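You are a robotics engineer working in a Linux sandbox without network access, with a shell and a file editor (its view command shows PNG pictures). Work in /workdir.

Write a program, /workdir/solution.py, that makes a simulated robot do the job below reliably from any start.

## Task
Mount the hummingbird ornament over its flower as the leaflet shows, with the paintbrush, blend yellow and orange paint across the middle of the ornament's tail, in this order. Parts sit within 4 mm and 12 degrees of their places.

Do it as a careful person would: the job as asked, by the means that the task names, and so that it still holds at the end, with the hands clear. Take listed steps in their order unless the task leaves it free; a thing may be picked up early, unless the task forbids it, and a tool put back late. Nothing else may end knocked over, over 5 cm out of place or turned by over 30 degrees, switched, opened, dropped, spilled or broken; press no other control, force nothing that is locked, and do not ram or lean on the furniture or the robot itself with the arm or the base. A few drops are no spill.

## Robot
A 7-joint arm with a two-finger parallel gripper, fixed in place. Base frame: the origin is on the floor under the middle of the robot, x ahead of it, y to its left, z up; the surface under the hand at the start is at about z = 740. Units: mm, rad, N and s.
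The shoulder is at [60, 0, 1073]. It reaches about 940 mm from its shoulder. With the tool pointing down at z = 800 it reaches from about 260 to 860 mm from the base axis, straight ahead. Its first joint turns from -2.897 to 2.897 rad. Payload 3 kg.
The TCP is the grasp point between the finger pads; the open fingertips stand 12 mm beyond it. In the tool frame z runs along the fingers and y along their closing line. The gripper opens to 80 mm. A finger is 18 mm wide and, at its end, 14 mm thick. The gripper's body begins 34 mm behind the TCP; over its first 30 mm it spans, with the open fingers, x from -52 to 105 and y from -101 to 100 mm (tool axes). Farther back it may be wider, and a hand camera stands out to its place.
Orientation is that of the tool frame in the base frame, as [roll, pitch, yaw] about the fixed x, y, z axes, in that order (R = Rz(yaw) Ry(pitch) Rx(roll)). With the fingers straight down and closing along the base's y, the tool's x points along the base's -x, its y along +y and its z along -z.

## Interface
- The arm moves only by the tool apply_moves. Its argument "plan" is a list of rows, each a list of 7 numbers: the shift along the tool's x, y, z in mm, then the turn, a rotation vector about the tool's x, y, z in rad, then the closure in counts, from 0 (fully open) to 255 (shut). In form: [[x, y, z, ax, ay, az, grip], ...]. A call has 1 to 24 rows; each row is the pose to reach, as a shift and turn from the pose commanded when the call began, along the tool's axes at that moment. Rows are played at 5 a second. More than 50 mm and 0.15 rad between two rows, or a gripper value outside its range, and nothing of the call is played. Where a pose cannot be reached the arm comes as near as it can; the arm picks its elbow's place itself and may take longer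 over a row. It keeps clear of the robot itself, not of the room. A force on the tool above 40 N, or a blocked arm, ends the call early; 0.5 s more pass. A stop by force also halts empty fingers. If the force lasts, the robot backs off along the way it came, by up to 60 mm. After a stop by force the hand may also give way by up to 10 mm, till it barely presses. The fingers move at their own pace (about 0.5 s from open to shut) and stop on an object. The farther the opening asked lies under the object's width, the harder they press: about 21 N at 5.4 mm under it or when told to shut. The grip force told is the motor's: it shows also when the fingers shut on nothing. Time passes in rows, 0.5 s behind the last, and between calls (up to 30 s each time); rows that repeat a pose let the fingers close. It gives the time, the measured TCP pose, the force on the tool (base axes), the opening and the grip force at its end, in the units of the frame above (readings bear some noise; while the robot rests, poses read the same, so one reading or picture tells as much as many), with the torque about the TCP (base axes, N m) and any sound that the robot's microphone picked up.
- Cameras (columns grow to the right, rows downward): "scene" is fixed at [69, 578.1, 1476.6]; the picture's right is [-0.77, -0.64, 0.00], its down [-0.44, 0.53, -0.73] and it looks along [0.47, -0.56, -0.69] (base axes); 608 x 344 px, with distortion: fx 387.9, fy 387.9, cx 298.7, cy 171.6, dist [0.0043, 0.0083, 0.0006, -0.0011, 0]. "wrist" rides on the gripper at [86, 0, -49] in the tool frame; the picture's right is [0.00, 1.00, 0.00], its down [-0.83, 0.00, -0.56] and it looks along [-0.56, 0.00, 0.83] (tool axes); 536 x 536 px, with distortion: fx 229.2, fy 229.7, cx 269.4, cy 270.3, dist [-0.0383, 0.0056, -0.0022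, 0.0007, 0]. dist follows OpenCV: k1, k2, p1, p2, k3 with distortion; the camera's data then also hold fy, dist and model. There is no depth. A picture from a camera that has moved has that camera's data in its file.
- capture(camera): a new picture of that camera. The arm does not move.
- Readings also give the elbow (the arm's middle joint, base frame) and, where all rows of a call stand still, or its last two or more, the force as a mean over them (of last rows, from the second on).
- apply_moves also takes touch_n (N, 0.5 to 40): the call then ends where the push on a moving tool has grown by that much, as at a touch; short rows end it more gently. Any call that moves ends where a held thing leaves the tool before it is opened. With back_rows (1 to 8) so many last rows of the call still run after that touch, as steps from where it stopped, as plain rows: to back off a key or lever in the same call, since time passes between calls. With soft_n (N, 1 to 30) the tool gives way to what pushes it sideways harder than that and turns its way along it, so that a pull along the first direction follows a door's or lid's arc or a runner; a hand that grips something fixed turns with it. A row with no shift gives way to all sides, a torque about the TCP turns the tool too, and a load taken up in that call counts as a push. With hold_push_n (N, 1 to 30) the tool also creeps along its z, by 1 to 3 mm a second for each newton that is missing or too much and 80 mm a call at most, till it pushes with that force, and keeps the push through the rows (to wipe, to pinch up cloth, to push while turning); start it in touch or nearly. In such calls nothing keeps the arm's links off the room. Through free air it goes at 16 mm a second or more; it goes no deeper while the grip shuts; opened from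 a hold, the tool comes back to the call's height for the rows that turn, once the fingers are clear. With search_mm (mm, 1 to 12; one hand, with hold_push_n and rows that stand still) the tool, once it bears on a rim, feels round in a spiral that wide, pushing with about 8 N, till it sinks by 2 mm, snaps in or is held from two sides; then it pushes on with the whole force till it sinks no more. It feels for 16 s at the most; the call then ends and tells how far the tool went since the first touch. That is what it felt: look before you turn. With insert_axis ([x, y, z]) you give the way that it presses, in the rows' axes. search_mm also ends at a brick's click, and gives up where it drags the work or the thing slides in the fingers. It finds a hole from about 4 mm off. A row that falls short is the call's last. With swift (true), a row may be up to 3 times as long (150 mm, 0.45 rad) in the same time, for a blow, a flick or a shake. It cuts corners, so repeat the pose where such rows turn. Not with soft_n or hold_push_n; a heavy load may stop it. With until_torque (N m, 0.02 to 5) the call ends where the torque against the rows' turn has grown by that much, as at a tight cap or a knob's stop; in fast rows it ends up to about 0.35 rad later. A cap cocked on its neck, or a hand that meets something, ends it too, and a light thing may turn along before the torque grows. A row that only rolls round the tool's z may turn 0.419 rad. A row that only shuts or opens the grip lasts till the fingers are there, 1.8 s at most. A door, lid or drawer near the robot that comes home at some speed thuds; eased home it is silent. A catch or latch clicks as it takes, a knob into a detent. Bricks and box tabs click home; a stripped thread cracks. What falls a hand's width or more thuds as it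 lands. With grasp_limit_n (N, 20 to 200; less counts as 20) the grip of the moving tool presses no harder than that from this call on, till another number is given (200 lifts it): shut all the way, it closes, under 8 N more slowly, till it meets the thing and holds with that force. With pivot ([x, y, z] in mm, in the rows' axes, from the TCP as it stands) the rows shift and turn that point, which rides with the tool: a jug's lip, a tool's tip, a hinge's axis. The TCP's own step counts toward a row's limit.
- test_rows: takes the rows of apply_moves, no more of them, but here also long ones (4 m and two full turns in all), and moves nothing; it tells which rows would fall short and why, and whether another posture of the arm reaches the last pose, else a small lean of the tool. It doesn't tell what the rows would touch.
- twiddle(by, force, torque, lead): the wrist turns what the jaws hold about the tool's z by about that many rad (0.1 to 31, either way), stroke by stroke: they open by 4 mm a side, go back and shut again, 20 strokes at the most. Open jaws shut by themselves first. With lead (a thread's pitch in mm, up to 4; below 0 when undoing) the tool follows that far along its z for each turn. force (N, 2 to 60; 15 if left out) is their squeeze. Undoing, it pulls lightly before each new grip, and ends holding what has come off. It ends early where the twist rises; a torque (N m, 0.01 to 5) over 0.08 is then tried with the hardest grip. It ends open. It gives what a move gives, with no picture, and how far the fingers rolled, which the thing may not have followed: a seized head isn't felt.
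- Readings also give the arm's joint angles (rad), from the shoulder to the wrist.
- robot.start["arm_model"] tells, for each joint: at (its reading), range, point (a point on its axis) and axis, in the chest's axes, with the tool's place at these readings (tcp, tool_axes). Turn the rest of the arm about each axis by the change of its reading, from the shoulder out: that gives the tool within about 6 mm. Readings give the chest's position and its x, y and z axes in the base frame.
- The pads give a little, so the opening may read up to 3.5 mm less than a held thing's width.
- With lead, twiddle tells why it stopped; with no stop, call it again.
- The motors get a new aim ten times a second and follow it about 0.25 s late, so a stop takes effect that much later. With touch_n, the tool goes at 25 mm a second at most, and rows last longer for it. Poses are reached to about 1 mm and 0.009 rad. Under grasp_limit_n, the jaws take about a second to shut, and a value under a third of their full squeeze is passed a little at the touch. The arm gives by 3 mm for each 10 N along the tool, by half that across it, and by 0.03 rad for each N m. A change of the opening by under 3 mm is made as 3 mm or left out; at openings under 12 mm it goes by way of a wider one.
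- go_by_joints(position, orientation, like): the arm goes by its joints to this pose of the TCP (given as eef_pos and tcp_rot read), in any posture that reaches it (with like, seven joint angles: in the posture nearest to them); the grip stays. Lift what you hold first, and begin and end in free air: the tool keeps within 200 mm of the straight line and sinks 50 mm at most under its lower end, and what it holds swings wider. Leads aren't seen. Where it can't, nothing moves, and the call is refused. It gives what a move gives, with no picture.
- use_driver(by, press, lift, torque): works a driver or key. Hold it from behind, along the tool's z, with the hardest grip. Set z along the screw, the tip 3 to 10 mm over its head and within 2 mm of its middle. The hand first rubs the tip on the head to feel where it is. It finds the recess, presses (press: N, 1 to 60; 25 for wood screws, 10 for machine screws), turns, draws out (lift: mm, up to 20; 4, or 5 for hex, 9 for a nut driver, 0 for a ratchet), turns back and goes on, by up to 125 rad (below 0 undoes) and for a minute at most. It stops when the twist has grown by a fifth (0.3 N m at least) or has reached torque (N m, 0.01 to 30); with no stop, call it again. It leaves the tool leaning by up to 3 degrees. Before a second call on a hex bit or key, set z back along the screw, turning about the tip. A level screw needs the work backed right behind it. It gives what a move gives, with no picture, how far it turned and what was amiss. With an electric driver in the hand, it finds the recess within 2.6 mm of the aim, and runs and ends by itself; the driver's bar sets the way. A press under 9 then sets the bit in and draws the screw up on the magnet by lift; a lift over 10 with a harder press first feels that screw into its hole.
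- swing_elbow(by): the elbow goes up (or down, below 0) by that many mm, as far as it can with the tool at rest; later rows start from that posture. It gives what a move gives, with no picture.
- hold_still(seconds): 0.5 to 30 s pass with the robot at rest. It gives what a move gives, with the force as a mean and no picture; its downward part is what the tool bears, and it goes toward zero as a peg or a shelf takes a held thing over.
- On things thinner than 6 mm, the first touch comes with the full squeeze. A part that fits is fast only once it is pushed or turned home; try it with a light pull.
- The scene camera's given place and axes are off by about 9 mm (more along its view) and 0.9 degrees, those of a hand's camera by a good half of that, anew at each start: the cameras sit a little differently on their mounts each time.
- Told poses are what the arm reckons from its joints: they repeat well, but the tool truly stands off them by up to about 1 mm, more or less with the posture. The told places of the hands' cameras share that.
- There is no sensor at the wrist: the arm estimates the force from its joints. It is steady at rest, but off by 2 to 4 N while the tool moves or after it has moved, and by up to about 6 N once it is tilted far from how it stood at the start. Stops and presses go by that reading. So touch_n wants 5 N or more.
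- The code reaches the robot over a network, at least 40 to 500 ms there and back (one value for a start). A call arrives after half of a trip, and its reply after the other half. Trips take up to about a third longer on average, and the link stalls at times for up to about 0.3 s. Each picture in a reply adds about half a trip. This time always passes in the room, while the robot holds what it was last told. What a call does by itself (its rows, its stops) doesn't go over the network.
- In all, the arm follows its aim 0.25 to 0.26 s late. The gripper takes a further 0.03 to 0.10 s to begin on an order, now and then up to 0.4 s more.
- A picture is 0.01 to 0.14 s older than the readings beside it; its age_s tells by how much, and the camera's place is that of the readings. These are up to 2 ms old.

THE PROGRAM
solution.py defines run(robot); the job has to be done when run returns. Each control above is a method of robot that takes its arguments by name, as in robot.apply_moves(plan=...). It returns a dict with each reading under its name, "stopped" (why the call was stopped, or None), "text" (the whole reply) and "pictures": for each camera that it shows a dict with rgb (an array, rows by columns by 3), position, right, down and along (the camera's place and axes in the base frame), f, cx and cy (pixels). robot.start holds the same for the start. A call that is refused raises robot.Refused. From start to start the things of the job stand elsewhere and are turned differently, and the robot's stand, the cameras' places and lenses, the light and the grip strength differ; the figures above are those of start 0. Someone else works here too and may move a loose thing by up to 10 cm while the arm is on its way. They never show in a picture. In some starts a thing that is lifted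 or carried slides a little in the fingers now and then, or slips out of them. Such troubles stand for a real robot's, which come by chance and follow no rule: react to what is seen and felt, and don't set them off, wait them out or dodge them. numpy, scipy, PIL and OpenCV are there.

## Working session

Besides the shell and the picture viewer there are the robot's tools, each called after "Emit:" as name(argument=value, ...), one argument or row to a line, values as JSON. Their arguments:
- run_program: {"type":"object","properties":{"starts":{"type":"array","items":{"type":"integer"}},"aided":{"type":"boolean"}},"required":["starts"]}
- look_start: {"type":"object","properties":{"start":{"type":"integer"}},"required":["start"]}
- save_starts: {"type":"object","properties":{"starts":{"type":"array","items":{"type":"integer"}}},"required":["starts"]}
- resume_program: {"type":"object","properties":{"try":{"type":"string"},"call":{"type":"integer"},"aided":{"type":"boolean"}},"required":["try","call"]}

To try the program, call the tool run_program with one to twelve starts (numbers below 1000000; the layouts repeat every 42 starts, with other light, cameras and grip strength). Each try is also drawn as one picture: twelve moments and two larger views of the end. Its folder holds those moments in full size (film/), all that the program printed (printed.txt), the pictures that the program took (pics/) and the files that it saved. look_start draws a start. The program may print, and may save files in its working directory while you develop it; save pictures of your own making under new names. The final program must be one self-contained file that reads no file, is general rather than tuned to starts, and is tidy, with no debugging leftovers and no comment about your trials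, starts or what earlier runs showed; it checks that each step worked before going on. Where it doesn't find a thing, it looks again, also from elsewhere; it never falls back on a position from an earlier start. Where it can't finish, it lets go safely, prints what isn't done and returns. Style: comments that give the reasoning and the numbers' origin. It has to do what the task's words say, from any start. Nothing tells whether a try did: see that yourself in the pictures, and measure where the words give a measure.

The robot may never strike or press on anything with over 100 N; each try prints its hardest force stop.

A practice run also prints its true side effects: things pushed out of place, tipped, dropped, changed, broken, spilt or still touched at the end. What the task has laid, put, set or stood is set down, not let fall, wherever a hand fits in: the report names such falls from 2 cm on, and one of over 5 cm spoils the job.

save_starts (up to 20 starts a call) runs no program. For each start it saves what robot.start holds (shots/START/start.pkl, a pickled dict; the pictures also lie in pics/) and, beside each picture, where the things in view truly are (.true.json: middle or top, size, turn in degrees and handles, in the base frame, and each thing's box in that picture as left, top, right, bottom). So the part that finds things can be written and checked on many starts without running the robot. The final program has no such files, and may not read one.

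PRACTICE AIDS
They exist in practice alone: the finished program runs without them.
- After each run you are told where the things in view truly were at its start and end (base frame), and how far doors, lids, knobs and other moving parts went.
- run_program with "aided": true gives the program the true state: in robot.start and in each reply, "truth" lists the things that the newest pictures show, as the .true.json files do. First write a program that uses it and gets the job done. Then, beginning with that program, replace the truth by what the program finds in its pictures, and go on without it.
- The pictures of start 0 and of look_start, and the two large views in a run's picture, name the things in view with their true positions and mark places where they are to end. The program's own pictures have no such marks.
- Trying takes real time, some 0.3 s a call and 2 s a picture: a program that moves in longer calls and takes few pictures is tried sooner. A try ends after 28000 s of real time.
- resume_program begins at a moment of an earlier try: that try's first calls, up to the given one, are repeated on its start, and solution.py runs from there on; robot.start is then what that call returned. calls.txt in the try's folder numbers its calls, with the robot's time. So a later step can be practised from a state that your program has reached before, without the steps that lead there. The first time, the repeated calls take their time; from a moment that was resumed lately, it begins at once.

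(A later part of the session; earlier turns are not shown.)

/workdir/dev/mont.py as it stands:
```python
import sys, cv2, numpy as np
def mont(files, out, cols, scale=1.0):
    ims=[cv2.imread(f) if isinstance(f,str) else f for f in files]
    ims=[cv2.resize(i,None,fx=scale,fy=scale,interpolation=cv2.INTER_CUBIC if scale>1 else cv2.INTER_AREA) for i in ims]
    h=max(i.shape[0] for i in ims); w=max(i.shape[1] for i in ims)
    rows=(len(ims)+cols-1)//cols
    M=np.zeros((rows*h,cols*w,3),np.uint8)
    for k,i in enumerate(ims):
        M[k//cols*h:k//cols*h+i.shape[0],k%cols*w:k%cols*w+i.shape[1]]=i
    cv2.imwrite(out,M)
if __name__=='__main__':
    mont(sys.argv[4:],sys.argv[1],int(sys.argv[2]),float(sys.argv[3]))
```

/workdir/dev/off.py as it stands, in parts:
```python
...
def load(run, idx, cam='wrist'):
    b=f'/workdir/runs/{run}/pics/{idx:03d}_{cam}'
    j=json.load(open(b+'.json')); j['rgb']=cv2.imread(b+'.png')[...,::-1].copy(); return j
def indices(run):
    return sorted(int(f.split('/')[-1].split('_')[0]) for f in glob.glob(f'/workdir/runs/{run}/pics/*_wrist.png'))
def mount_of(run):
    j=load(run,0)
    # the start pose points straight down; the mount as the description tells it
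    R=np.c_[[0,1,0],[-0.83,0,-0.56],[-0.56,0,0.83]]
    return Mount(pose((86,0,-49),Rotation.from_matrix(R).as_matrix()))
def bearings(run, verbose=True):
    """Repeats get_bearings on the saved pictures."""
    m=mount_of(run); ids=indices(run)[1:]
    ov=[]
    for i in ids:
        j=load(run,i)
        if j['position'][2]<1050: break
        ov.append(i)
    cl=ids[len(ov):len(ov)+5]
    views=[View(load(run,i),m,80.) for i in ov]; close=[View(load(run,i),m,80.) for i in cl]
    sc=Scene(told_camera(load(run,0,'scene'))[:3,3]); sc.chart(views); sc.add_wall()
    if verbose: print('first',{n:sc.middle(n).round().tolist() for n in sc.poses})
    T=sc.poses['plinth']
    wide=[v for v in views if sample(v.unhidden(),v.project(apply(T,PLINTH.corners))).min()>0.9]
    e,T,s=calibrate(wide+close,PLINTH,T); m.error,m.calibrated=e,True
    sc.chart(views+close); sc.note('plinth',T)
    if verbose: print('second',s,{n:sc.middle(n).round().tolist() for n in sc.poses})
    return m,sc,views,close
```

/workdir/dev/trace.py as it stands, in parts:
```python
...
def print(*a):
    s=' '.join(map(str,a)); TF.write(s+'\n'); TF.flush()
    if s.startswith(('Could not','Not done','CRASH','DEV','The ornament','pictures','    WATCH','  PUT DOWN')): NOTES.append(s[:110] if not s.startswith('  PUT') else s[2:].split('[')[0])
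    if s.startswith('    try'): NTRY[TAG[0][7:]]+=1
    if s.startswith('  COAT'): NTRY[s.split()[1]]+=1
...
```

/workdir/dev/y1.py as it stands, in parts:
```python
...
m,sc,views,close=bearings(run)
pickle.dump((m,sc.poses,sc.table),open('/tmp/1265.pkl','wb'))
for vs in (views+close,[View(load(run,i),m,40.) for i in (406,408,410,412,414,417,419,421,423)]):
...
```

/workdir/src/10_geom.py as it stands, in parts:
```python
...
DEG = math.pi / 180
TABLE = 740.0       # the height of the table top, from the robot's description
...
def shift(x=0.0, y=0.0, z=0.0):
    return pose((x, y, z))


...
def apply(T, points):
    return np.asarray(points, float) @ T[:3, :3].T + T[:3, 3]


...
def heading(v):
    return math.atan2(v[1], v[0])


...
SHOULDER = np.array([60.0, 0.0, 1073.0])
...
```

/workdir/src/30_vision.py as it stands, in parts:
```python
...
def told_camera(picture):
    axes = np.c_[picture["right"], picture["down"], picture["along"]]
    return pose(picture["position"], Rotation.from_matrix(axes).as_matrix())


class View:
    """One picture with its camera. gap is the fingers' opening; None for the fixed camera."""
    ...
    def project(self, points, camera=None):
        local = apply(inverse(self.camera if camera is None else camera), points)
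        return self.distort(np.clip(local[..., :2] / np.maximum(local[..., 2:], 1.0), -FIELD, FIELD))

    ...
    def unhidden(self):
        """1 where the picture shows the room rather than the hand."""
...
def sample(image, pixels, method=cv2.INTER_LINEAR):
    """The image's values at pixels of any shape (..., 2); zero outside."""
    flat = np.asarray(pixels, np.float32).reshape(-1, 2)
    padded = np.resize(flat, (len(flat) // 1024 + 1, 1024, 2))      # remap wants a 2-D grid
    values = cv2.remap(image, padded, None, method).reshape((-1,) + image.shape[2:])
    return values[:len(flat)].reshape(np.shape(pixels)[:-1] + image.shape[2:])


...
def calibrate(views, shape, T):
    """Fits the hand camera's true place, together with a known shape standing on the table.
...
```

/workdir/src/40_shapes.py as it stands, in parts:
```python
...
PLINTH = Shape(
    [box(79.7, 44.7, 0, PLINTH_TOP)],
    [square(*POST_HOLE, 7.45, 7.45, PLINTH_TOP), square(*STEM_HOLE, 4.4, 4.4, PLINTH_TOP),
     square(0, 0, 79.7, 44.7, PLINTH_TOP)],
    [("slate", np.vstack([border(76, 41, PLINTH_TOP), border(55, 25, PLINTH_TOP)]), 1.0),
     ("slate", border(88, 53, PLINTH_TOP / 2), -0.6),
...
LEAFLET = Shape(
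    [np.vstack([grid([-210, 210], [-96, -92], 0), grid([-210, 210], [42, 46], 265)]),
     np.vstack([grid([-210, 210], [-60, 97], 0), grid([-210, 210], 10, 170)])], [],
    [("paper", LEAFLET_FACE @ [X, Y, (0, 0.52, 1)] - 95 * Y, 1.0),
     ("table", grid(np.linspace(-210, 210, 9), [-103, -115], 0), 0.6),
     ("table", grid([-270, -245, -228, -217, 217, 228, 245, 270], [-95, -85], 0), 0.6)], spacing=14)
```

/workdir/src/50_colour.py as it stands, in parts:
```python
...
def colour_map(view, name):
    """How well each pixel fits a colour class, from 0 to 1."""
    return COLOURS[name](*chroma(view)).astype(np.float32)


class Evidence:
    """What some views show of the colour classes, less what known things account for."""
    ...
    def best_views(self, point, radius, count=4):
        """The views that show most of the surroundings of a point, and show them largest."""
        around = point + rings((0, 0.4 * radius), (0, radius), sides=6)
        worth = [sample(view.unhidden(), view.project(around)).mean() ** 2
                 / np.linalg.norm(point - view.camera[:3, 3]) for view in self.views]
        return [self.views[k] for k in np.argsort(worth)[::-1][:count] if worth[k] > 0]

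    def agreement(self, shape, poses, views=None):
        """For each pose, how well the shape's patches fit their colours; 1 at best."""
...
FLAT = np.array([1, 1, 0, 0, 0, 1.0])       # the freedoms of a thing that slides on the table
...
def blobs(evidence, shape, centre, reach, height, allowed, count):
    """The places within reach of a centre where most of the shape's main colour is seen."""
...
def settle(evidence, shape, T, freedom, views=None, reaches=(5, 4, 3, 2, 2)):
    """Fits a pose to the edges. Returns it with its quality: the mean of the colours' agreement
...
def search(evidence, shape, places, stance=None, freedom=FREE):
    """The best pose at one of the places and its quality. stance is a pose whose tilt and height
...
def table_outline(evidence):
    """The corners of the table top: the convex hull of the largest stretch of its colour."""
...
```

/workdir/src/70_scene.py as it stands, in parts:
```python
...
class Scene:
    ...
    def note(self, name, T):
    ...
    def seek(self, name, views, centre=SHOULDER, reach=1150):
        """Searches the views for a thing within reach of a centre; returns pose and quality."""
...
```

```bash
cd /workdir && sed -n 1,200p src/40_shapes.py
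```

```text
# ---------------------------------------------------------------------------------------------
# The things' shapes, measured from close pictures of the hand camera. Each has its origin in
# the middle of its foot, but for the brush, whose origin is its middle.
# ---------------------------------------------------------------------------------------------

def square(x, y, half_x, half_y, z):
    return np.array([(x + i * half_x, y + j * half_y, z)
                     for i, j in [(1, 1), (-1, 1), (-1, -1), (1, -1)]], float)


def box(half_x, half_y, low, high):
    return np.vstack([square(0, 0, half_x, half_y, low), square(0, 0, half_x, half_y, high)])


def grid(xs, ys, zs):
    return np.stack(np.meshgrid(xs, ys, zs, indexing="ij"), -1).reshape(-1, 3).astype(float)


def border(half_x, half_y, z):
    return np.vstack([grid(np.linspace(-half_x, half_x, 9), [-half_y, half_y], z),
                      grid([-half_x, half_x], np.linspace(-half_y, half_y, 8)[1:-1], z)])


def rings(*sections, sides=24):
    """A solid of revolution about z from (height, radius) pairs."""
    angles = np.arange(sides) * 2 * math.pi / sides
    return np.vstack([np.c_[r * np.cos(angles), r * np.sin(angles), np.full(sides, z)]
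                      for z, r in sections])


def balls(*spheres):
    """Points on spheres (x, y, z, radius), whose convex hull is a rounded solid."""
    k = np.arange(60) + 0.5
    z = 1 - 2 * k / len(k)
    ball = np.c_[np.sqrt(1 - z * z) * np.cos(2.39996 * k), np.sqrt(1 - z * z) * np.sin(2.39996 * k), z]
    return np.vstack([np.add(s[:3], s[3] * ball) for s in spheres])


def end_over_end(length):
    return shift(z=length) @ turn(math.pi * X)


def thinned(points, spacing):
    return points[np.unique(np.round(points / spacing), axis=0, return_index=True)[1]]


class Shape:
    """Convex pieces, marks (outlines on faces that look along +z) and colour patches.

    A patch is (colour class, points, weight); one of negative weight lies just outside the
    thing, where its colour has to end. The first patch has the thing's main colour. outlined
    limits the fitted outline to so many of the pieces. solids are the pieces as they are felt,
    where that differs from their looks."""

    def __init__(self, pieces, marks=(), patches=(), spacing=5.0, outlined=None, solids=None):
        self.pieces = [piece[ConvexHull(piece).vertices] for piece in pieces]
        self.solids = solids or self.pieces
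        self.marks, self.patches, self.outlined = marks, patches, outlined or len(pieces)
        self.colour = patches[0][0] if patches else None
        self.corners = np.vstack(self.pieces)
        self.boxes = np.array([(piece.min(0), piece.max(0)) for piece in self.pieces])
        self.middle = (self.corners.min(0) + self.corners.max(0)) / 2
        self.radius = np.linalg.norm(self.corners - self.middle, axis=1).max()
        self.planes, cloud = [], [self.corners]
        for piece in self.pieces:
            hull = ConvexHull(piece)
            self.planes.append(hull.equations)
            for triangle in piece[hull.simplices]:
                longest = np.linalg.norm(triangle - np.roll(triangle, 1, 0), axis=1).max()
                n = math.ceil(1.5 * longest / spacing)
                i, j = np.triu_indices(n + 1)
                cloud.append(np.c_[i, j - i, n - j] @ triangle / n)
        self.cloud = thinned(np.vstack(cloud), spacing)

    def hides(self, T, eye, points):
        """Which lines of sight from the eye to the points pass through the shape, or graze it."""
        eye, sight = apply(inverse(T), eye), (points - eye) @ T[:3, :3]
        length = np.linalg.norm(sight, axis=1)
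        hidden = np.zeros(len(points), bool)
        if (np.linalg.norm(np.cross(sight, self.middle - eye), axis=1) > (self.radius + 2) * length).all():
            return hidden
        for planes in self.planes:
            rate = sight @ planes[:, :3].T + 1e-9
            crossing = (1.0 - planes[:, :3] @ eye - planes[:, 3]) / rate
            entry = np.where(rate < 0, crossing, 0).max(1)
            # The last 3 mm do not count, so that a thing is not hidden by what it stands on.
            hidden |= entry < np.minimum(np.where(rate > 0, crossing, 1).min(1), 1 - 3 / length)
        return hidden


PLINTH_TOP, POST_LENGTH, STEM_LENGTH, LEAF_HEIGHT = 20.0, 90.0, 68.0, 13.0
POST_HOLE, STEM_HOLE = (-35.0, 5.0), (31.0, -8.0)
PLINTH = Shape(
    [box(79.7, 44.7, 0, PLINTH_TOP)],
    [square(*POST_HOLE, 7.45, 7.45, PLINTH_TOP), square(*STEM_HOLE, 4.4, 4.4, PLINTH_TOP),
     square(0, 0, 79.7, 44.7, PLINTH_TOP)],
    [("slate", np.vstack([border(76, 41, PLINTH_TOP), border(55, 25, PLINTH_TOP)]), 1.0),
     ("slate", border(88, 53, PLINTH_TOP / 2), -0.6),
     ("black", np.vstack([square(*POST_HOLE, 4.5, 4.5, PLINTH_TOP), (*STEM_HOLE, PLINTH_TOP)]), 0.2)],
    spacing=8)

# The drying block holds post and stem upright at the start, in holes 14 mm deep.
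BLOCK_TOP, POST_IN_BLOCK, STEM_IN_BLOCK = 18.0, shift(25, 0, 4), shift(75, 0, 4)
BLOCK = Shape(
    [box(100, 30, 0, BLOCK_TOP)], [square(0, 0, 100, 30, BLOCK_TOP)],
    [("pine", np.vstack([border(96, 26, BLOCK_TOP), border(60, 14, BLOCK_TOP)]), 1.0),
     ("pine", border(108, 38, 9), -0.6)], spacing=8)
POST = Shape(
    [box(6.85, 6.85, 0, POST_LENGTH)],
    [square(0, 0, 2.8, 2.8, POST_LENGTH), square(0, 0, 6.75, 6.75, POST_LENGTH)],
    [("oak", grid([-5, 5], [-5, 5], np.linspace(3, 88, 10)), 1.0),
     ("warm", grid([-5, 5], [-5, 5], [30, 60, POST_LENGTH]), 0.3)], spacing=4)
STEM = Shape(
    [box(3.85, 3.85, 0, STEM_LENGTH)], [square(0, 0, 3.8, 3.8, STEM_LENGTH)],
    [("green", grid([-2.5, 2.5], [-2.5, 2.5], np.linspace(2, 66, 10)), 1.0)], spacing=4)

BLADE = np.array([(x, side * y, z) for side in (1, -1) for z in (0, 3.3) for x, y in [
    (8, 3.9), (11, 8.7), (15, 11.9), (20, 13.8), (25, 14.3), (31, 12.8), (37, 9.9), (50, 0.2)]])
LEAF = Shape(
    [rings((0, 10), (11.6, 10), (LEAF_HEIGHT, 8.5)), BLADE], [square(0, 0, 4.4, 4.4, LEAF_HEIGHT)],
    [("green", np.vstack([rings((2, 8.5), (11, 8), sides=8), 0.85 * BLADE[8:24] + (4, 0, 0)]), 1.0)],
    spacing=4, solids=[box(8, 8, 0, LEAF_HEIGHT), BLADE])

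PETAL = np.array([(23.3, 0, 30.8), (0, 0, 15), (0, 0, 18), (10, 0, 15)] + [
    (x, side * y, z) for side in (1, -1)
    for x, y, z in [(22.1, 2.7, 30.8), (17.5, 7.2, 30.8), (9.2, 3.8, 15)]])
FLOWER = Shape(
    [rings((0, 10.9), (15, 10.9))] + [apply(turn(k * 45 * DEG * Z), PETAL) for k in range(8)],
    [balls((0, 0, 23.7, 4.9))],
    [("red", rings((2, 9), (12, 9), (24, 14), (30, 18), (30, 21.5), sides=8), 1.0),
     ("yellow", square(0, 0, 2, 2, 24), 0.1)], spacing=4)

# The bird flies along +x; its origin is the lower end of its peg.
RIGHT_WING = [(9.1, -6.7, 33.5, 1.2), (14.0, -14.6, 41.6, 1.3), (15.7, -19.5, 45.4, 1.3),
              (20.1, -43.9, 66.1, 0.6), (3.3, -37.4, 61.3, 1.0), (-3.6, -31.8, 56.1, 1.2),
              (-8.7, -15.7, 41.7, 1.0), (-5.0, -5.7, 33.2, 1.0)]
LEFT_WING = [(8.5, 8.2, 33.3, 1.8), (14.5, 17.1, 41.2, 1.2), (16.4, 22.1, 44.1, 1.0),
             (18.3, 47.1, 59.3, 1.0), (2.8, 41.8, 56.7, 0.6), (-4.1, 35.1, 52.2, 1.1),
             (-9.3, 17.4, 39.9, 0.8), (-6.3, 7.2, 33.8, 0.8)]
TAIL = [(-16.7, 6.5, 32.0, 1.5), (-13.3, -6.6, 31.8, 0.8), (-23.3, 10.0, 34.2, 1.2),
        (-25.7, -10.2, 35.5, 0.6), (-34.9, 2.4, 38.9, 0.8), (-31.0, -5.0, 36.8, 0.8)]
WING_POINTS = np.vstack([0.8 * np.array(wing)[:, :3] + 0.2 * np.mean(wing, 0)[:3]
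                         for wing in (RIGHT_WING, LEFT_WING)])
BIRD = Shape(
    [balls((1.1, 0.1, 26.9, 11.9), (14.7, -0.1, 29.6, 9.4), (-11.5, 0.8, 30.5, 6.7)),
     balls((19.8, 0.2, 31.3, 9.4), (12.3, -0.2, 28.8, 9.4), (36.5, -3.5, 30.0, 0.9)),
     balls((33.2, -0.7, 29.2, 0.9), (56.6, -13.0, 27.6, 0.7)),
     balls(*RIGHT_WING), balls(*LEFT_WING), balls(*TAIL),
     balls((-31.8, 1.8, 37.2, 2.5), (-37.5, 2.4, 39.2, 1.3)), box(2.4, 2.4, 0, 18)], [],
    [("thing", np.vstack([WING_POINTS, np.array(TAIL)[:, :3] * (1, 0.7, 1), grid(0, 0, [3, 7, 11, 19]),
                          grid([-8, 4, 14], [-5, 5], [25, 33]), [(17, -41, 63.5), (16, 44, 57.5)]]), 1.0),
     ("dark", np.array([(22, 0, 33), (26, 0, 31), (31, -1, 30), (6, -34, 58), (0, -28, 53), (12, -38, 61),
                        (5, 37, 53), (-1, 30, 48), (11, 41, 56)], float), 0.4),
     ("warm", np.array([(-22, -4, 34), (-22, 5, 34), (-28, 0, 36), (-33, 2, 38),
                        (0, 0, 4), (0, 0, 9)], float), 0.3)],
    spacing=4)

PAINTS = {"yellow": (-36, -17), "orange": (-30, 27), "blue": (7, 39), "green": (30, 7)}
DISH = Shape(
    [rings((0, 60.5), (9, 62.5))], [],
    [("dish", rings((3, 10), (7, 57), sides=16), 1.0), ("dish", rings((5, 70)), -0.6)]
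    + [(name, square(*place, 3, 3, 3), 0.15) for name, place in PAINTS.items()], spacing=8)
# The fingers may reach into it: a rim, and a floor with paint on it.
DISH.cloud = np.vstack([rings((0, 60.5), (5, 58), (9, 60), (9, 62.5), sides=90),
                        rings(*[(4, r) for r in range(6, 58, 7)], sides=48)])
REST = Shape(
    [box(45, 20, 0, 20)], [],
    [("pine", np.vstack([border(40, 16, 6), grid([-41, 41], [-15, 15], 18)]), 1.0),
     ("pine", border(55, 30, 6), -0.6)], spacing=8)

# The brush lies along x with its bristles at +x. These are flat, so that their width in a
# picture depends on the brush's roll and is no guide to their distance. The marks are the two
# ends of the ferrule, and the tip.
BRUSH_TIP = np.array([89.5, 0.0, 0.0])
BRUSH = Shape(
    [rings((-89.2, 2.2), (-60, 3.4), (-30, 4.2), (10, 5.0), (40, 4.5), (52, 4.2), sides=16)[:, [2, 0, 1]],
     rings((52, 4.2), (BRUSH_TIP[0], 4.2), sides=8)[:, [2, 0, 1]]],
    [grid(x, np.linspace(-2.5, 2.5, 5), z) for x, z in [(40.2, 4.2), (75.9, 2.5), (BRUSH_TIP[0], 0)]],
    [("blue", grid(np.linspace(-86, 39, 20), [-1.5, 1.5], 0), 1.0),
     ("warm", grid(np.linspace(46, 87, 8), [-1.5, 1.5], 0), 0.4)], spacing=4, outlined=1)

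# The leaflet is a card that leans back on a folded leg; its face looks along -y.
LEAFLET_FACE = grid([-203, -190, -170, -140, -50, 50, 140, 170, 190, 203], 0, [8, 30, 70, 130])
LEAFLET = Shape(
    [np.vstack([grid([-210, 210], [-96, -92], 0), grid([-210, 210], [42, 46], 265)]),
     np.vstack([grid([-210, 210], [-60, 97], 0), grid([-210, 210], 10, 170)])], [],
    [("paper", LEAFLET_FACE @ [X, Y, (0, 0.52, 1)] - 95 * Y, 1.0),
     ("table", grid(np.linspace(-210, 210, 9), [-103, -115], 0), 0.6),
     ("table", grid([-270, -245, -228, -217, 217, 228, 245, 270], [-95, -85], 0), 0.6)], spacing=14)
```

```bash
cd /workdir && cat > dev/y2.py <<'E'
from off import *
import pickle
run=sys.argv[1]
m=mount_of(run); ids=indices(run)[1:]
ov=[]
for i in ids:
    j=load(run,i)
    if j['position'][2]<1050: break
    ov.append(i)
cl=ids[len(ov):len(ov)+5]
views=[View(load(run,i),m,80.) for i in ov]; close=[View(load(run,i),m,80.) for i in cl]
sc=Scene(told_camera(load(run,0,'scene'))[:3,3])
sc.table=table_outline(Evidence(views))
T1,q=sc.seek('leaflet',views); print('first',apply(T1,LEAFLET.middle).round(),round(heading(T1[:3,0])/DEG),q)
m.error=pickle.load(open('/tmp/1265.pkl','rb'))[0].error; m.calibrated=True
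allv=views+close
for vs in (views,allv):
    sc.table=table_outline(Evidence(vs))
    ev=Evidence(vs)
    pl=blobs(ev,LEAFLET,SHOULDER,1150,TABLE+60,sc.on_table,6)
    print([p[:2].round().tolist() for p in pl])
    for p in pl:
        T,q=search(ev,LEAFLET,[p],shift(z=TABLE),FLAT)
        bv=ev.best_views(p,LEAFLET.radius)
        print(p[:2],apply(T,LEAFLET.middle).round(),round(heading(T[:3,0])/DEG),round(q,2),[allv.index(v) for v in bv], ev.agreement(LEAFLET,T,bv).round(2), ev.agreement(LEAFLET,T).round(2), 'T1:',ev.agreement(LEAFLET,T1,bv).round(2))
    T,q=settle(ev,LEAFLET,T1,FLAT); print('settle',apply(T,LEAFLET.middle).round(),q, ev.agreement(LEAFLET,T))
    for k in range(3):
        T,q=sc.seek('leaflet',vs); print('seek',apply(T,LEAFLET.middle).round(),round(heading(T[:3,0])/DEG),q)
ims=[]
for v in allv:
    a=colour_map(v,'paper'); t=colour_map(v,'table')
    im=v.rgb[...,::-1].copy().astype(np.float32)*0.5
    im[...,2]+=127*a; im[...,0]+=100*t
    im=im.astype(np.uint8)
    for p in v.project(apply(T1,LEAFLET.patches[0][1])): cv2.circle(im,tuple(int(x) for x in p),3,(0,255,0),-1)
    ims.append(im)
from mont import mont
mont(ims,'/tmp/m.png',4,0.7)
E
cd dev && time python y2.py 037_start1265
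```

```text
first [796. 113. 872.] -91 0.7400268492752674
[[818.0, 98.0], [782.0, 254.0], [782.0, -58.0], [938.0, 206.0], [938.0, -10.0], [662.0, 134.0]]
[818.  98.] [788. 106. 872.] -91 0.82 [0, 6, 2, 1] 0.88 0.88 T1: 0.75
[782. 254.] [827. 256. 872.] -105 0.44 [2, 1, 0, 3] 0.7 0.7 T1: 0.74
[782. -58.] [858.  46. 872.] 17 0.44 [6, 0, 4, 1] 0.63 0.64 T1: 0.74
[938. 206.] [739.  95. 872.] 118 0.44 [2, 0, 1, 6] 0.66 0.66 T1: 0.75
[938. -10.] [870.  -2. 872.] 3 0.42 [6, 0, 4, 1] 0.62 0.63 T1: 0.74
[662. 134.] [788. 106. 872.] -91 0.82 [1, 0, 2, 6] 0.88 0.88 T1: 0.75
settle [788. 106. 872.] 0.8193868041545374 0.8763123414308465
seek [788. 106. 872.] -91 0.8199581119638222
seek [788. 106. 872.] -91 0.8199191699908752
seek [788. 106. 872.] -91 0.8198446813760258
[[818.0, 98.0], [854.0, 254.0], [854.0, -58.0], [698.0, 206.0], [698.0, -10.0], [734.0, 362.0]]
[818.  98.] [788. 106. 872.] -90 0.77 [0, 6, 11, 2] 0.8 0.78 T1: 0.73
[854. 254.] [865. 212. 872.] -117 0.47 [2, 11, 0, 1] 0.67 0.66 T1: 0.73
[854. -58.] [ 855. -209.  872.] -66 0.43 [6, 0, 7, 4] 0.71 0.71 T1: 0.69
[698. 206.] [672. 120. 872.] -132 0.35 [2, 0, 1, 11] 0.57 0.55 T1: 0.73
[698. -10.] [786. -46. 872.] -91 0.52 [6, 0, 4, 1] 0.65 0.67 T1: 0.74
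[734. 362.] [815. 389. 872.] -141 0.39 [2, 11, 1, 0] 0.58 0.6 T1: 0.73
settle [788. 106. 872.] 0.8193868041545374 0.7872517554040938
seek [788. 106. 872.] -90 0.7713312554288189
seek [788. 106. 872.] -91 0.7928508811357551
seek [788. 106. 872.] -91 0.7935480159131678
real	0m7.205s
user	0m7.934s
sys	0m0.100s
```

View /tmp/m.png

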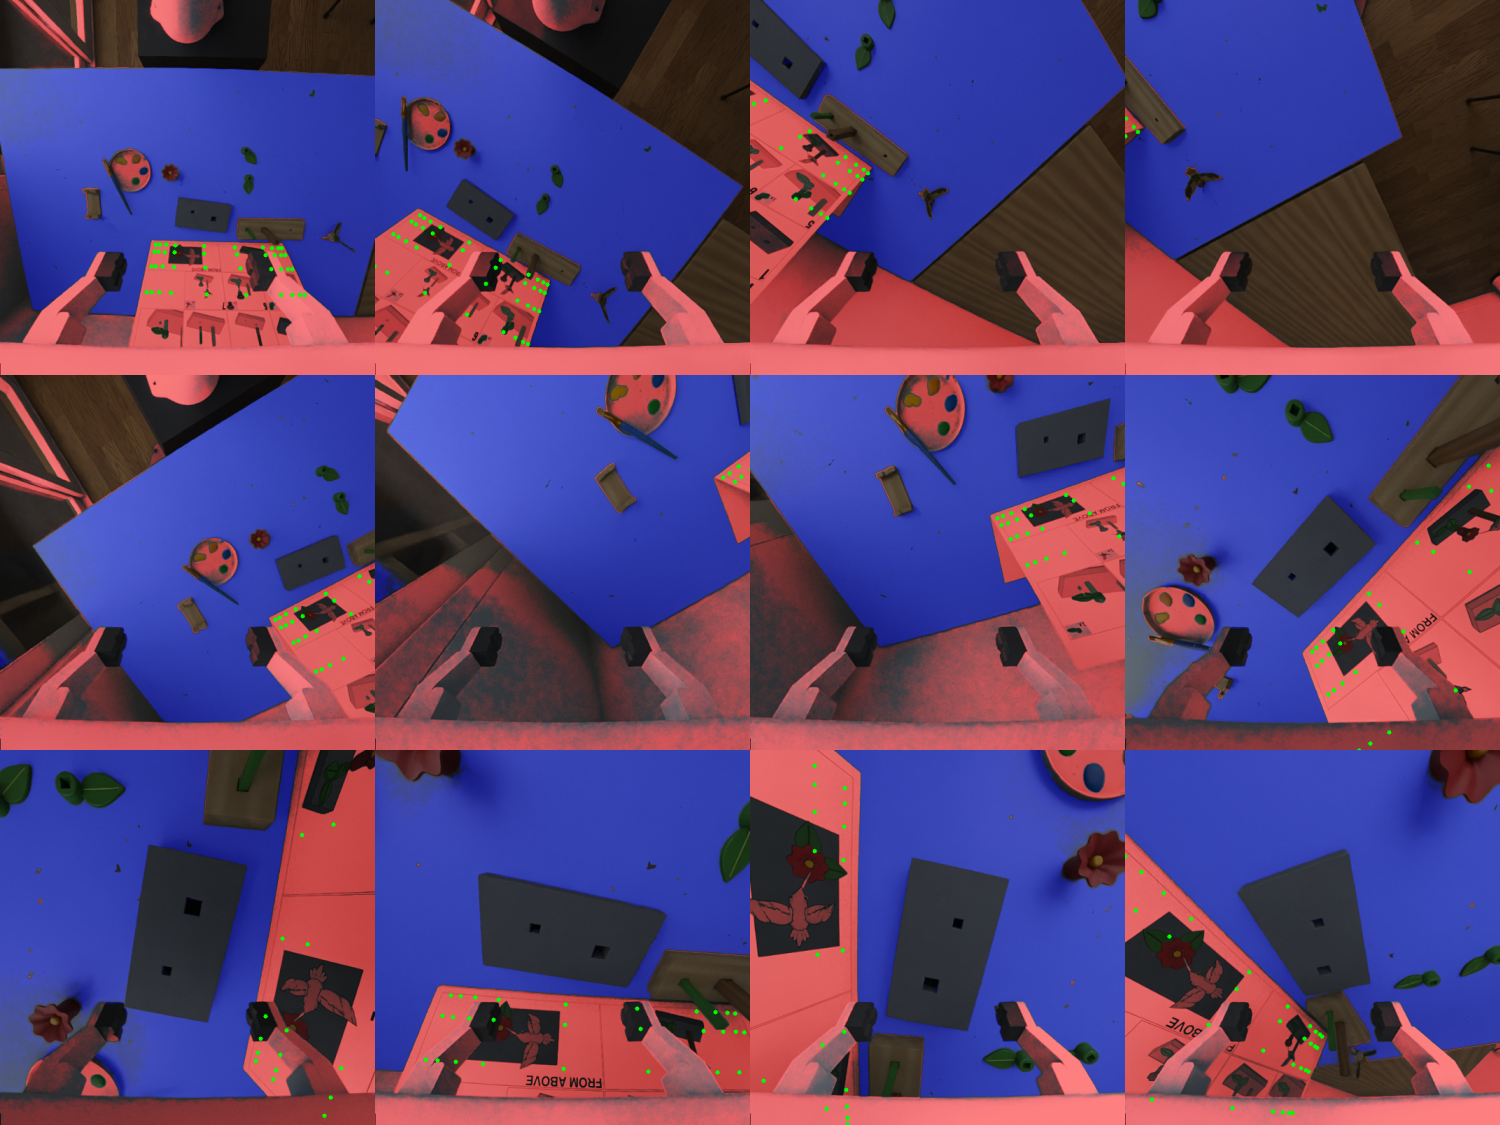

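```bash
cd /workdir && ls runs | awk -F_ '{print $1}' | sort | uniq -c | tail -22 | tr '\n' ' '; python - <<'E'
import pickle
L=pickle.load(open('/workdir/dev/layouts.pkl','rb'))
print(type(L),len(L)); k=list(L)[0] if isinstance(L,dict) else 0
print(k,L[k]); print(L[5])
E
du -sh runs; df -h /workdir | tail -1
```

```text
      4 015       1 016       1 017       1 018       1 019       1 020       1 021       2 022       4 023       1 024       4 025       8 027       8 028       1 029       1 030       8 031       8 032      10 033       8 034       1 035       8 036       8 037 <class 'dict'> 24
11 {'run': 'runs/032_start95', 'poses': {'leaflet': array([[ 9.82104313e-01,  1.88337776e-01,  0.00000000e+00,
         3.94971076e+02],
       [-1.88337776e-01,  9.82104313e-01,  0.00000000e+00,
         8.84180093e+02],
       [ 0.00000000e+00,  0.00000000e+00,  1.00000000e+00,
         7.40000000e+02],
       [ 0.00000000e+00,  0.00000000e+00,  0.00000000e+00,
         1.00000000e+00]]), 'plinth': array([[-3.17558807e-01,  9.48238580e-01,  0.00000000e+00,
         3.67092940e+02],
       [-9.48238580e-01, -3.17558807e-01,  0.00000000e+00,
         6.09945198e+02],
       [ 0.00000000e+00,  0.00000000e+00,  1.00000000e+00,
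         7.40010656e+02],
       [ 0.00000000e+00,  0.00000000e+00,  0.00000000e+00,
         1.00000000e+00]]), 'block': array([[ 9.99992813e-01, -3.79123961e-03,  0.00000000e+00,
         1.80071277e+02],
       [ 3.79123961e-03,  9.99992813e-01,  0.00000000e+00,
         6.90719137e+02],
       [ 0.00000000e+00,  0.00000000e+00,  1.00000000e+00,
         7.40000000e+02],
       [ 0.00000000e+00,  0.00000000e+00,  0.00000000e+00,
         1.00000000e+00]]), 'post': array([[ 9.99969316e-01,  7.83372847e-03,  0.00000000e+00,
         2.06327780e+02],
       [-7.83372847e-03,  9.99969316e-01,  0.00000000e+00,
         6.90594022e+02],
       [ 0.00000000e+00,  0.00000000e+00,  1.00000000e+00,
         7.44000000e+02],
       [ 0.00000000e+00,  0.00000000e+00,  0.00000000e+00,
         1.00000000e+00]]), 'stem': array([[ 9.99992813e-01, -3.79123961e-03,  0.00000000e+00,
         2.55070738e+02],
       [ 3.79123961e-03,  9.99992813e-01,  0.00000000e+00,
         6.91003480e+02],
       [ 0.00000000e+00,  0.00000000e+00,  1.00000000e+00,
         7.44000000e+02],
       [ 0.00000000e+00,  0.00000000e+00,  0.00000000e+00,
         1.00000000e+00]]), 'dish': array([[-2.37007957e-01, -9.71507709e-01,  0.00000000e+00,
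         5.39368176e+02],
       [ 9.71507709e-01, -2.37007957e-01,  0.00000000e+00,
         6.40666809e+02],
       [ 0.00000000e+00,  0.00000000e+00,  1.00000000e+00,
         7.40000000e+02],
       [ 0.00000000e+00,  0.00000000e+00,  0.00000000e+00,
         1.00000000e+00]]), 'rest': array([[ 4.41150463e-03,  9.99990269e-01,  0.00000000e+00,
         7.28800924e+02],
       [-9.99990269e-01,  4.41150463e-03,  0.00000000e+00,
         6.21181293e+02],
       [ 0.00000000e+00,  0.00000000e+00,  1.00000000e+00,
         7.40000000e+02],
       [ 0.00000000e+00,  0.00000000e+00,  0.00000000e+00,
         1.00000000e+00]]), 'brush': array([[ 9.99665274e-01,  2.39962970e-02, -9.67048495e-03,
         5.46469868e+02],
       [-2.39951743e-02,  9.99712047e-01,  2.32122670e-04,
         6.19373738e+02],
       [ 9.67327039e-03,  2.71050543e-20,  9.99953213e-01,
         7.53914924e+02],
       [ 0.00000000e+00,  0.00000000e+00,  0.00000000e+00,
         1.00000000e+00]]), 'flower': array([[ 7.44208825e-01, -6.67947023e-01,  0.00000000e+00,
         4.92403328e+02],
       [ 6.67947023e-01,  7.44208825e-01,  0.00000000e+00,
         4.68379946e+02],
       [ 0.00000000e+00,  0.00000000e+00,  1.00000000e+00,
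         7.40000000e+02],
       [ 0.00000000e+00,  0.00000000e+00,  0.00000000e+00,
         1.00000000e+00]]), 'lower leaf': array([[-9.62819182e-01,  2.70146667e-01,  0.00000000e+00,
         1.77100691e+02],
       [-2.70146667e-01, -9.62819182e-01,  0.00000000e+00,
         5.15428328e+02],
       [ 0.00000000e+00,  0.00000000e+00,  1.00000000e+00,
         7.40000000e+02],
       [ 0.00000000e+00,  0.00000000e+00,  0.00000000e+00,
         1.00000000e+00]]), 'upper leaf': array([[ 3.54724402e-01,  9.34970908e-01,  0.00000000e+00,
         2.78539648e+01],
       [-9.34970908e-01,  3.54724402e-01,  0.00000000e+00,
         8.40879968e+02],
       [ 0.00000000e+00,  0.00000000e+00,  1.00000000e+00,
         7.40000000e+02],
       [ 0.00000000e+00,  0.00000000e+00,  0.00000000e+00,
         1.00000000e+00]]), 'bird': array([[ 3.05245702e-01, -7.78675257e-01, -5.48169596e-01,
         5.84343993e+01],
       [ 8.22115237e-01, -7.50198234e-02,  5.64356770e-01,
         5.44429439e+02],
       [-4.80574239e-01, -6.22926055e-01,  6.17261314e-01,
         7.41537560e+02],
       [ 0.00000000e+00,  0.00000000e+00,  0.00000000e+00,
         1.00000000e+00]])}, 'fixtures': array([[ 844.81190307,  225.86181151, 1533.43333333],
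       [ 820.59852889,  204.32878858, 1531.1       ],
       [ 867.0606386 ,  206.18047425, 1528.76666667],
       ...,
       [-145.50720215, 1039.99987793, 1290.        ],
       [-162.75366211, 1039.99987793, 1290.        ],
       [-180.        , 1039.99987793, 1290.        ]], shape=(1670, 3)), 'table': array([[-180., 1030.],
       [-180.,  250.],
       [ 740.,  250.],
       [ 990.,  490.],
       [1000.,  500.],
       [1000., 1030.]]), 'told': array([[-2.40825454e-03, -8.26553998e-01, -5.62852280e-01,
         8.59338344e+01],
       [ 9.99997014e-01, -1.75755198e-03, -1.69766700e-03,
        -5.56095341e-01],
       [ 4.13971306e-04, -5.62854688e-01,  8.26555763e-01,
        -4.90769629e+01],
       [ 0.00000000e+00,  0.00000000e+00,  0.00000000e+00,
         1.00000000e+00]])}
{'run': 'runs/032_start425', 'poses': {'leaflet': array([[-2.84830819e-02,  9.99594275e-01,  0.00000000e+00,
         7.87932686e+02],
       [-9.99594275e-01, -2.84830819e-02,  0.00000000e+00,
         1.06384113e+02],
       [ 0.00000000e+00,  0.00000000e+00,  1.00000000e+00,
         7.40000000e+02],
       [ 0.00000000e+00,  0.00000000e+00,  0.00000000e+00,
         1.00000000e+00]]), 'plinth': array([[-1.23155889e-01,  9.92387337e-01,  0.00000000e+00,
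         5.97610625e+02],
       [-9.92387337e-01, -1.23155889e-01,  0.00000000e+00,
         5.55433525e+01],
       [ 0.00000000e+00,  0.00000000e+00,  1.00000000e+00,
         7.39252763e+02],
       [ 0.00000000e+00,  0.00000000e+00,  0.00000000e+00,
         1.00000000e+00]]), 'block': array([[ 1.35246028e-03,  9.99999085e-01,  0.00000000e+00,
         6.38700244e+02],
       [-9.99999085e-01,  1.35246028e-03,  0.00000000e+00,
         2.68825955e+02],
       [ 0.00000000e+00,  0.00000000e+00,  1.00000000e+00,
         7.40000000e+02],
       [ 0.00000000e+00,  0.00000000e+00,  0.00000000e+00,
         1.00000000e+00]]), 'post': array([[-9.56209809e-03,  9.99954282e-01,  0.00000000e+00,
         6.40507023e+02],
       [-9.99954282e-01, -9.56209809e-03,  0.00000000e+00,
         2.45787831e+02],
       [ 0.00000000e+00,  0.00000000e+00,  1.00000000e+00,
         7.44000000e+02],
       [ 0.00000000e+00,  0.00000000e+00,  0.00000000e+00,
         1.00000000e+00]]), 'stem': array([[ 1.35246028e-03,  9.99999085e-01,  0.00000000e+00,
         6.38801678e+02],
       [-9.99999085e-01,  1.35246028e-03,  0.00000000e+00,
         1.93826024e+02],
       [ 0.00000000e+00,  0.00000000e+00,  1.00000000e+00,
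         7.44000000e+02],
       [ 0.00000000e+00,  0.00000000e+00,  0.00000000e+00,
         1.00000000e+00]]), 'dish': array([[ 9.68999098e-01, -2.47064259e-01,  0.00000000e+00,
         4.68832276e+02],
       [ 2.47064259e-01,  9.68999098e-01,  0.00000000e+00,
        -1.59955605e+02],
       [ 0.00000000e+00,  0.00000000e+00,  1.00000000e+00,
         7.40000000e+02],
       [ 0.00000000e+00,  0.00000000e+00,  0.00000000e+00,
         1.00000000e+00]]), 'rest': array([[-9.99869093e-01, -1.61801270e-02,  0.00000000e+00,
         5.68164515e+02],
       [ 1.61801270e-02, -9.99869093e-01,  0.00000000e+00,
        -2.80485341e+02],
       [ 0.00000000e+00,  0.00000000e+00,  1.00000000e+00,
         7.40000000e+02],
       [ 0.00000000e+00,  0.00000000e+00,  0.00000000e+00,
         1.00000000e+00]]), 'brush': array([[-9.06949522e-01,  4.20945099e-01, -1.57412942e-02,
         5.17567561e+02],
       [-4.20881710e-01, -9.07086117e-01, -7.30495210e-03,
        -1.94875954e+02],
       [-1.73536932e-02, -8.67361738e-19,  9.99849413e-01,
         7.53328811e+02],
       [ 0.00000000e+00,  0.00000000e+00,  0.00000000e+00,
         1.00000000e+00]]), 'flower': array([[ 5.65028416e-01,  8.25071445e-01,  0.00000000e+00,
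         4.71137929e+02],
       [-8.25071445e-01,  5.65028416e-01,  0.00000000e+00,
        -3.75218606e+01],
       [ 0.00000000e+00,  0.00000000e+00,  1.00000000e+00,
         7.40000000e+02],
       [ 0.00000000e+00,  0.00000000e+00,  0.00000000e+00,
         1.00000000e+00]]), 'lower leaf': array([[ 9.94421179e-01, -1.05482310e-01,  0.00000000e+00,
         4.83920419e+02],
       [ 1.05482310e-01,  9.94421179e-01,  0.00000000e+00,
         1.89688095e+02],
       [ 0.00000000e+00,  0.00000000e+00,  1.00000000e+00,
         7.40000000e+02],
       [ 0.00000000e+00,  0.00000000e+00,  0.00000000e+00,
         1.00000000e+00]]), 'upper leaf': array([[ 7.17014881e-01, -6.97057860e-01,  0.00000000e+00,
         4.05817428e+02],
       [ 6.97057860e-01,  7.17014881e-01,  0.00000000e+00,
         1.75128231e+02],
       [ 0.00000000e+00,  0.00000000e+00,  1.00000000e+00,
         7.40000000e+02],
       [ 0.00000000e+00,  0.00000000e+00,  0.00000000e+00,
         1.00000000e+00]]), 'bird': array([[ 4.59817710e-01, -7.67744168e-01, -4.46247203e-01,
         6.75270835e+02],
       [ 7.57541244e-01,  7.69212458e-02,  6.48239451e-01,
         4.48747774e+02],
       [-4.63356167e-01, -6.36122641e-01,  6.16967623e-01,
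         7.40134242e+02],
       [ 0.00000000e+00,  0.00000000e+00,  0.00000000e+00,
         1.00000000e+00]])}, 'fixtures': array([[  45.71190307,  790.86181151, 1435.33333333],
       [  21.49852889,  769.32878858, 1433.        ],
       [  67.9606386 ,  771.18047425, 1430.66666667],
       ...,
       [ 989.99987793,  605.50701904, 1290.        ],
       [ 989.99987793,  622.753479  , 1290.        ],
       [ 989.99987793,  639.99981689, 1290.        ]], shape=(1670, 3)), 'table': array([[ 190.,  -90.],
       [ 200., -520.],
       [ 290., -550.],
       [ 970., -550.],
       [ 980., -540.],
       [ 980., -170.],
       [ 970.,  620.],
       [ 790.,  630.],
       [ 200.,  630.],
       [ 190.,  160.]]), 'told': array([[ 6.34888285e-04, -8.27715389e-01, -5.61147780e-01,
         8.57312337e+01],
       [ 9.99999663e-01,  2.33956250e-04,  7.86314941e-04,
         5.07172997e-01],
       [-5.19560947e-04, -5.61148090e-01,  8.27715259e-01,
        -4.89948398e+01],
       [ 0.00000000e+00,  0.00000000e+00,  0.00000000e+00,
         1.00000000e+00]])}
11G	runs
/dev/vda        252G   14G   69G  17% /
```

```bash
cd /workdir && cat > dev/y3.py <<'E'
"""Caches the calibration of saved runs."""
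from off import *
import pickle, os
cv2.setNumThreads(1)
def split(run):
    ids=indices(run)[1:]; ov=[]
    for i in ids:
        if json.load(open(f'/workdir/runs/{run}/pics/{i:03d}_wrist.json'))['position'][2]<1050: break
        ov.append(i)
    return ov, ids[len(ov):len(ov)+5]
RUNS=[r for r in sorted(os.listdir('/workdir/runs')) if r[:3] in ('027','028','031','032','033','034','036','037')]
if __name__=='__main__':
  os.makedirs('/workdir/dev/cal',exist_ok=True)
  for run in RUNS[int(sys.argv[1])::2]:
    ov,cl=split(run); m=mount_of(run)
    if len(ov)<3: print(run,'few',ov); continue
    views=[View(load(run,i),m,80.) for i in ov]; close=[View(load(run,i),m,80.) for i in cl]
    sc=Scene(told_camera(load(run,0,'scene'))[:3,3]); sc.table=table_outline(Evidence(views))
    res=[sc.seek('leaflet',views) for _ in range(3)]
    sc.note('leaflet',max(res,key=by_quality)[0])
    T,q=sc.seek('plinth',views)
    wide=[v for v in views if sample(v.unhidden(),v.project(apply(T,PLINTH.corners))).min()>0.9]
    e,T,s=calibrate(wide+close,PLINTH,T); m.error,m.calibrated=e,True
    L=sc.poses.pop('leaflet'); sc.poses={}
    sc.table=table_outline(Evidence(views+close))
    res2=[sc.seek('leaflet',views+close) for _ in range(3)]
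    L2,q2=settle(Evidence(views),LEAFLET,L,FLAT)
    pickle.dump((e,T,L2),open(f'/workdir/dev/cal/{run}.pkl','wb'))
    f=lambda rs:' '.join(f'{q:.2f}/{math.dist(apply(T,LEAFLET.middle),apply(L2,LEAFLET.middle)):.0f}' for T,q in rs)
    print(run,len(ov),'cal %.2f'%s,'|',f(res),'|',f(res2),'| %.2f'%q2,flush=True)
E
cd dev && export OMP_NUM_THREADS=1 OPENBLAS_NUM_THREADS=1 && (python y3.py 0 > /tmp/o0.txt & python y3.py 1 > /tmp/o1.txt; wait); cat /tmp/o0.txt /tmp/o1.txt | sort
```

```text
027_start56 9 cal 0.93 | 0.73/8 0.73/8 0.73/8 | 0.85/1 0.85/1 0.85/1 | 0.87
027_start66 6 cal 0.93 | 0.80/7 0.80/7 0.80/7 | 0.88/4 0.88/4 0.88/4 | 0.82
027_start73 8 cal 0.94 | 0.80/2 0.81/2 0.80/2 | 0.92/0 0.86/0 0.86/0 | 0.92
027_start74 9 cal 0.90 | 0.80/6 0.75/5 0.80/6 | 0.88/6 0.88/6 0.86/4 | 0.82
027_start75 8 cal 0.88 | 0.82/1 0.82/1 0.82/1 | 0.82/0 0.83/0 0.80/0 | 0.85
027_start78 6 cal 0.92 | 0.60/65 0.85/8 0.85/8 | 0.88/0 0.88/0 0.88/0 | 0.88
027_start82 7 cal 0.91 | 0.79/6 0.79/5 0.80/5 | 0.80/0 0.80/0 0.77/0 | 0.87
027_start95 7 cal 0.93 | 0.84/2 0.84/2 0.84/2 | 0.56/66 0.53/151 0.79/1 | 0.87
028_start127 6 cal 0.94 | 0.70/11 0.69/11 0.69/11 | 0.87/1 0.87/1 0.87/1 | 0.86
028_start130 9 cal 0.91 | 0.77/3 0.77/3 0.77/3 | 0.90/0 0.90/0 0.90/0 | 0.90
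028_start133 4 cal 0.91 | 0.80/4 0.81/4 0.80/4 | 0.88/1 0.88/1 0.88/1 | 0.90
028_start164 7 cal 0.98 | 0.67/7 0.67/7 0.46/157 | 0.85/0 0.80/0 0.80/0 | 0.85
028_start165 7 cal 0.94 | 0.72/6 0.75/2 0.72/6 | 0.86/0 0.85/0 0.86/0 | 0.86
028_start66 6 cal 0.94 | 0.78/5 0.78/5 0.77/5 | 0.89/5 0.89/5 0.89/5 | 0.80
028_start75 8 cal 0.89 | 0.83/2 0.83/2 0.83/2 | 0.82/1 0.82/1 0.82/1 | 0.86
028_start95 7 cal 0.95 | 0.83/2 0.83/2 0.83/2 | 0.80/0 0.83/1 0.58/145 | 0.88
031_start120 6 cal 0.94 | 0.86/4 0.86/4 0.86/4 | 0.90/1 0.88/1 0.89/1 | 0.84
031_start127 6 cal 0.94 | 0.71/11 0.71/11 0.70/8 | 0.86/1 0.86/1 0.86/1 | 0.84
031_start164 7 cal 0.98 | 0.69/7 0.68/7 0.69/7 | 0.57/122 0.85/0 0.79/0 | 0.85
031_start49 4 cal 0.90 | 0.77/5 0.77/5 0.77/5 | 0.86/1 0.86/1 0.86/0 | 0.85
031_start51 8 cal 0.94 | 0.72/3 0.72/3 0.72/3 | 0.92/0 0.92/0 0.92/0 | 0.92
031_start66 6 cal 0.94 | 0.78/9 0.78/9 0.78/9 | 0.88/1 0.88/1 0.88/1 | 0.86
031_start69 9 cal 0.94 | 0.71/6 0.71/6 0.71/6 | 0.90/0 0.90/0 0.90/0 | 0.90
031_start95 7 cal 0.94 | 0.84/2 0.84/2 0.84/2 | 0.84/1 0.84/1 0.84/1 | 0.88
032_start420 9 cal 0.93 | 0.75/5 0.75/5 0.75/5 | 0.78/0 0.78/0 0.77/1 | 0.78
032_start423 10 cal 0.89 | 0.81/2 0.83/2 0.81/2 | 0.86/0 0.86/0 0.86/0 | 0.85
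032_start425 7 cal 0.91 | 0.85/3 0.79/3 0.85/3 | 0.62/9 0.70/9 0.60/10 | 0.71
032_start426 8 cal 0.93 | 0.72/4 0.73/4 0.72/4 | 0.89/0 0.89/0 0.89/0 | 0.92
032_start428 8 cal 0.44 | 0.89/8 0.89/8 0.89/8 | 0.79/0 0.84/0 0.78/0 | 0.79
032_start430 8 cal 0.41 | 0.70/4 0.74/7 0.79/8 | 0.75/3 0.78/0 0.75/3 | 0.77
032_start49 4 cal 0.89 | 0.50/134 0.78/5 0.78/5 | 0.83/1 0.83/1 0.83/1 | 0.78
032_start95 7 cal 0.94 | 0.84/2 0.84/2 0.84/2 | 0.83/1 0.83/1 0.79/1 | 0.88
033_start428 8 cal 0.34 | 0.90/9 0.90/9 0.90/9 | 0.80/3 0.80/3 0.80/3 | 0.82
033_start432 7 cal 0.92 | 0.75/7 0.76/7 0.75/7 | 0.83/1 0.75/1 0.82/1 | 0.86
033_start433 8 cal 0.93 | 0.77/4 0.77/4 0.77/4 | 0.91/0 0.91/0 0.91/0 | 0.88
033_start435 8 cal 0.94 | 0.80/6 0.81/6 0.80/6 | 0.85/9 0.85/9 0.85/9 | 0.76
033_start436 6 cal 0.93 | 0.79/6 0.80/6 0.80/6 | 0.87/1 0.87/1 0.87/1 | 0.89
033_start438 9 cal 0.95 | 0.77/5 0.78/5 0.76/6 | 0.81/0 0.81/0 0.81/0 | 0.81
033_start439 8 cal 0.93 | 0.72/3 0.76/3 0.76/3 | 0.85/0 0.85/0 0.85/0 | 0.85
033_start440 9 cal 0.89 | 0.80/4 0.83/3 0.83/3 | 0.81/0 0.81/0 0.81/0 | 0.82
033_start441 8 cal 0.94 | 0.84/10 0.80/10 0.80/10 | 0.81/0 0.81/0 0.81/0 | 0.84
033_start442 8 cal 0.92 | 0.75/3 0.75/3 0.75/3 | 0.77/2 0.77/2 0.77/2 | 0.79
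034_start428 8 cal 0.96 | 0.90/7 0.90/7 0.90/7 | 0.83/0 0.82/0 0.83/0 | 0.82
034_start438 9 cal 0.96 | 0.77/6 0.77/5 0.76/5 | 0.82/0 0.80/0 0.80/0 | 0.80
034_start442 8 cal 0.90 | 0.75/3 0.75/3 0.75/3 | 0.76/0 0.77/0 0.77/0 | 0.80
034_start443 8 cal 0.41 | 0.83/7 0.83/7 0.83/7 | 0.83/0 0.83/0 0.83/0 | 0.83
034_start445 8 cal 0.94 | 0.83/7 0.83/7 0.83/7 | 0.81/0 0.81/0 0.81/0 | 0.81
034_start446 9 cal 0.91 | 0.79/7 0.79/7 0.79/7 | 0.76/2 0.75/2 0.75/2 | 0.72
034_start448 9 cal 0.93 | 0.79/3 0.80/3 0.80/3 | 0.83/0 0.83/0 0.83/0 | 0.83
034_start449 9 cal 0.94 | 0.82/4 0.82/4 0.82/4 | 0.87/1 0.87/1 0.87/1 | 0.87
036_start421 7 cal 0.92 | 0.85/7 0.85/7 0.85/7 | 0.81/0 0.81/0 0.81/0 | 0.84
036_start422 9 cal 0.94 | 0.85/3 0.86/3 0.86/3 | 0.87/0 0.87/0 0.87/0 | 0.87
036_start427 4 cal 0.90 | 0.79/7 0.79/7 0.79/7 | 0.83/1 0.84/1 0.84/1 | 0.88
036_start450 8 cal 0.88 | 0.71/5 0.76/5 0.76/5 | 0.92/0 0.92/0 0.92/0 | 0.90
036_start454 9 cal 0.90 | 0.85/4 0.85/4 0.85/4 | 0.80/0 0.80/0 0.80/0 | 0.82
036_start455 8 cal 0.89 | 0.81/8 0.81/8 0.81/8 | 0.88/0 0.88/0 0.88/0 | 0.88
036_start457 9 cal 0.94 | 0.73/6 0.76/8 0.73/6 | 0.80/0 0.80/0 0.80/0 | 0.78
036_start461 8 cal 0.95 | 0.78/4 0.78/4 0.79/4 | 0.86/0 0.86/0 0.86/0 | 0.86
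037_start1260 10 cal 0.90 | 0.70/5 0.70/8 0.70/7 | 0.80/0 0.81/0 0.81/0 | 0.81
037_start1265 7 cal 0.93 | 0.74/11 0.72/7 0.60/9 | 0.77/0 0.77/0 0.79/0 | 0.82
037_start1270 8 cal 0.95 | 0.77/2 0.78/2 0.77/2 | 0.80/1 0.79/1 0.79/1 | 0.81
037_start1275 8 cal 0.95 | 0.74/5 0.74/5 0.76/5 | 0.81/0 0.83/0 0.83/0 | 0.83
037_start1280 9 cal 0.88 | 0.79/7 0.79/7 0.78/7 | 0.82/0 0.82/0 0.82/0 | 0.81
037_start1285 7 cal 0.93 | 0.83/4 0.83/4 0.83/4 | 0.88/0 0.88/0 0.88/0 | 0.88
037_start1290 8 cal 0.91 | 0.89/6 0.89/6 0.89/6 | 0.88/1 0.89/1 0.89/1 | 0.88
037_start1295 9 cal 0.90 | 0.74/6 0.72/7 0.52/300 | 0.84/0 0.84/0 0.84/0 | 0.84
```

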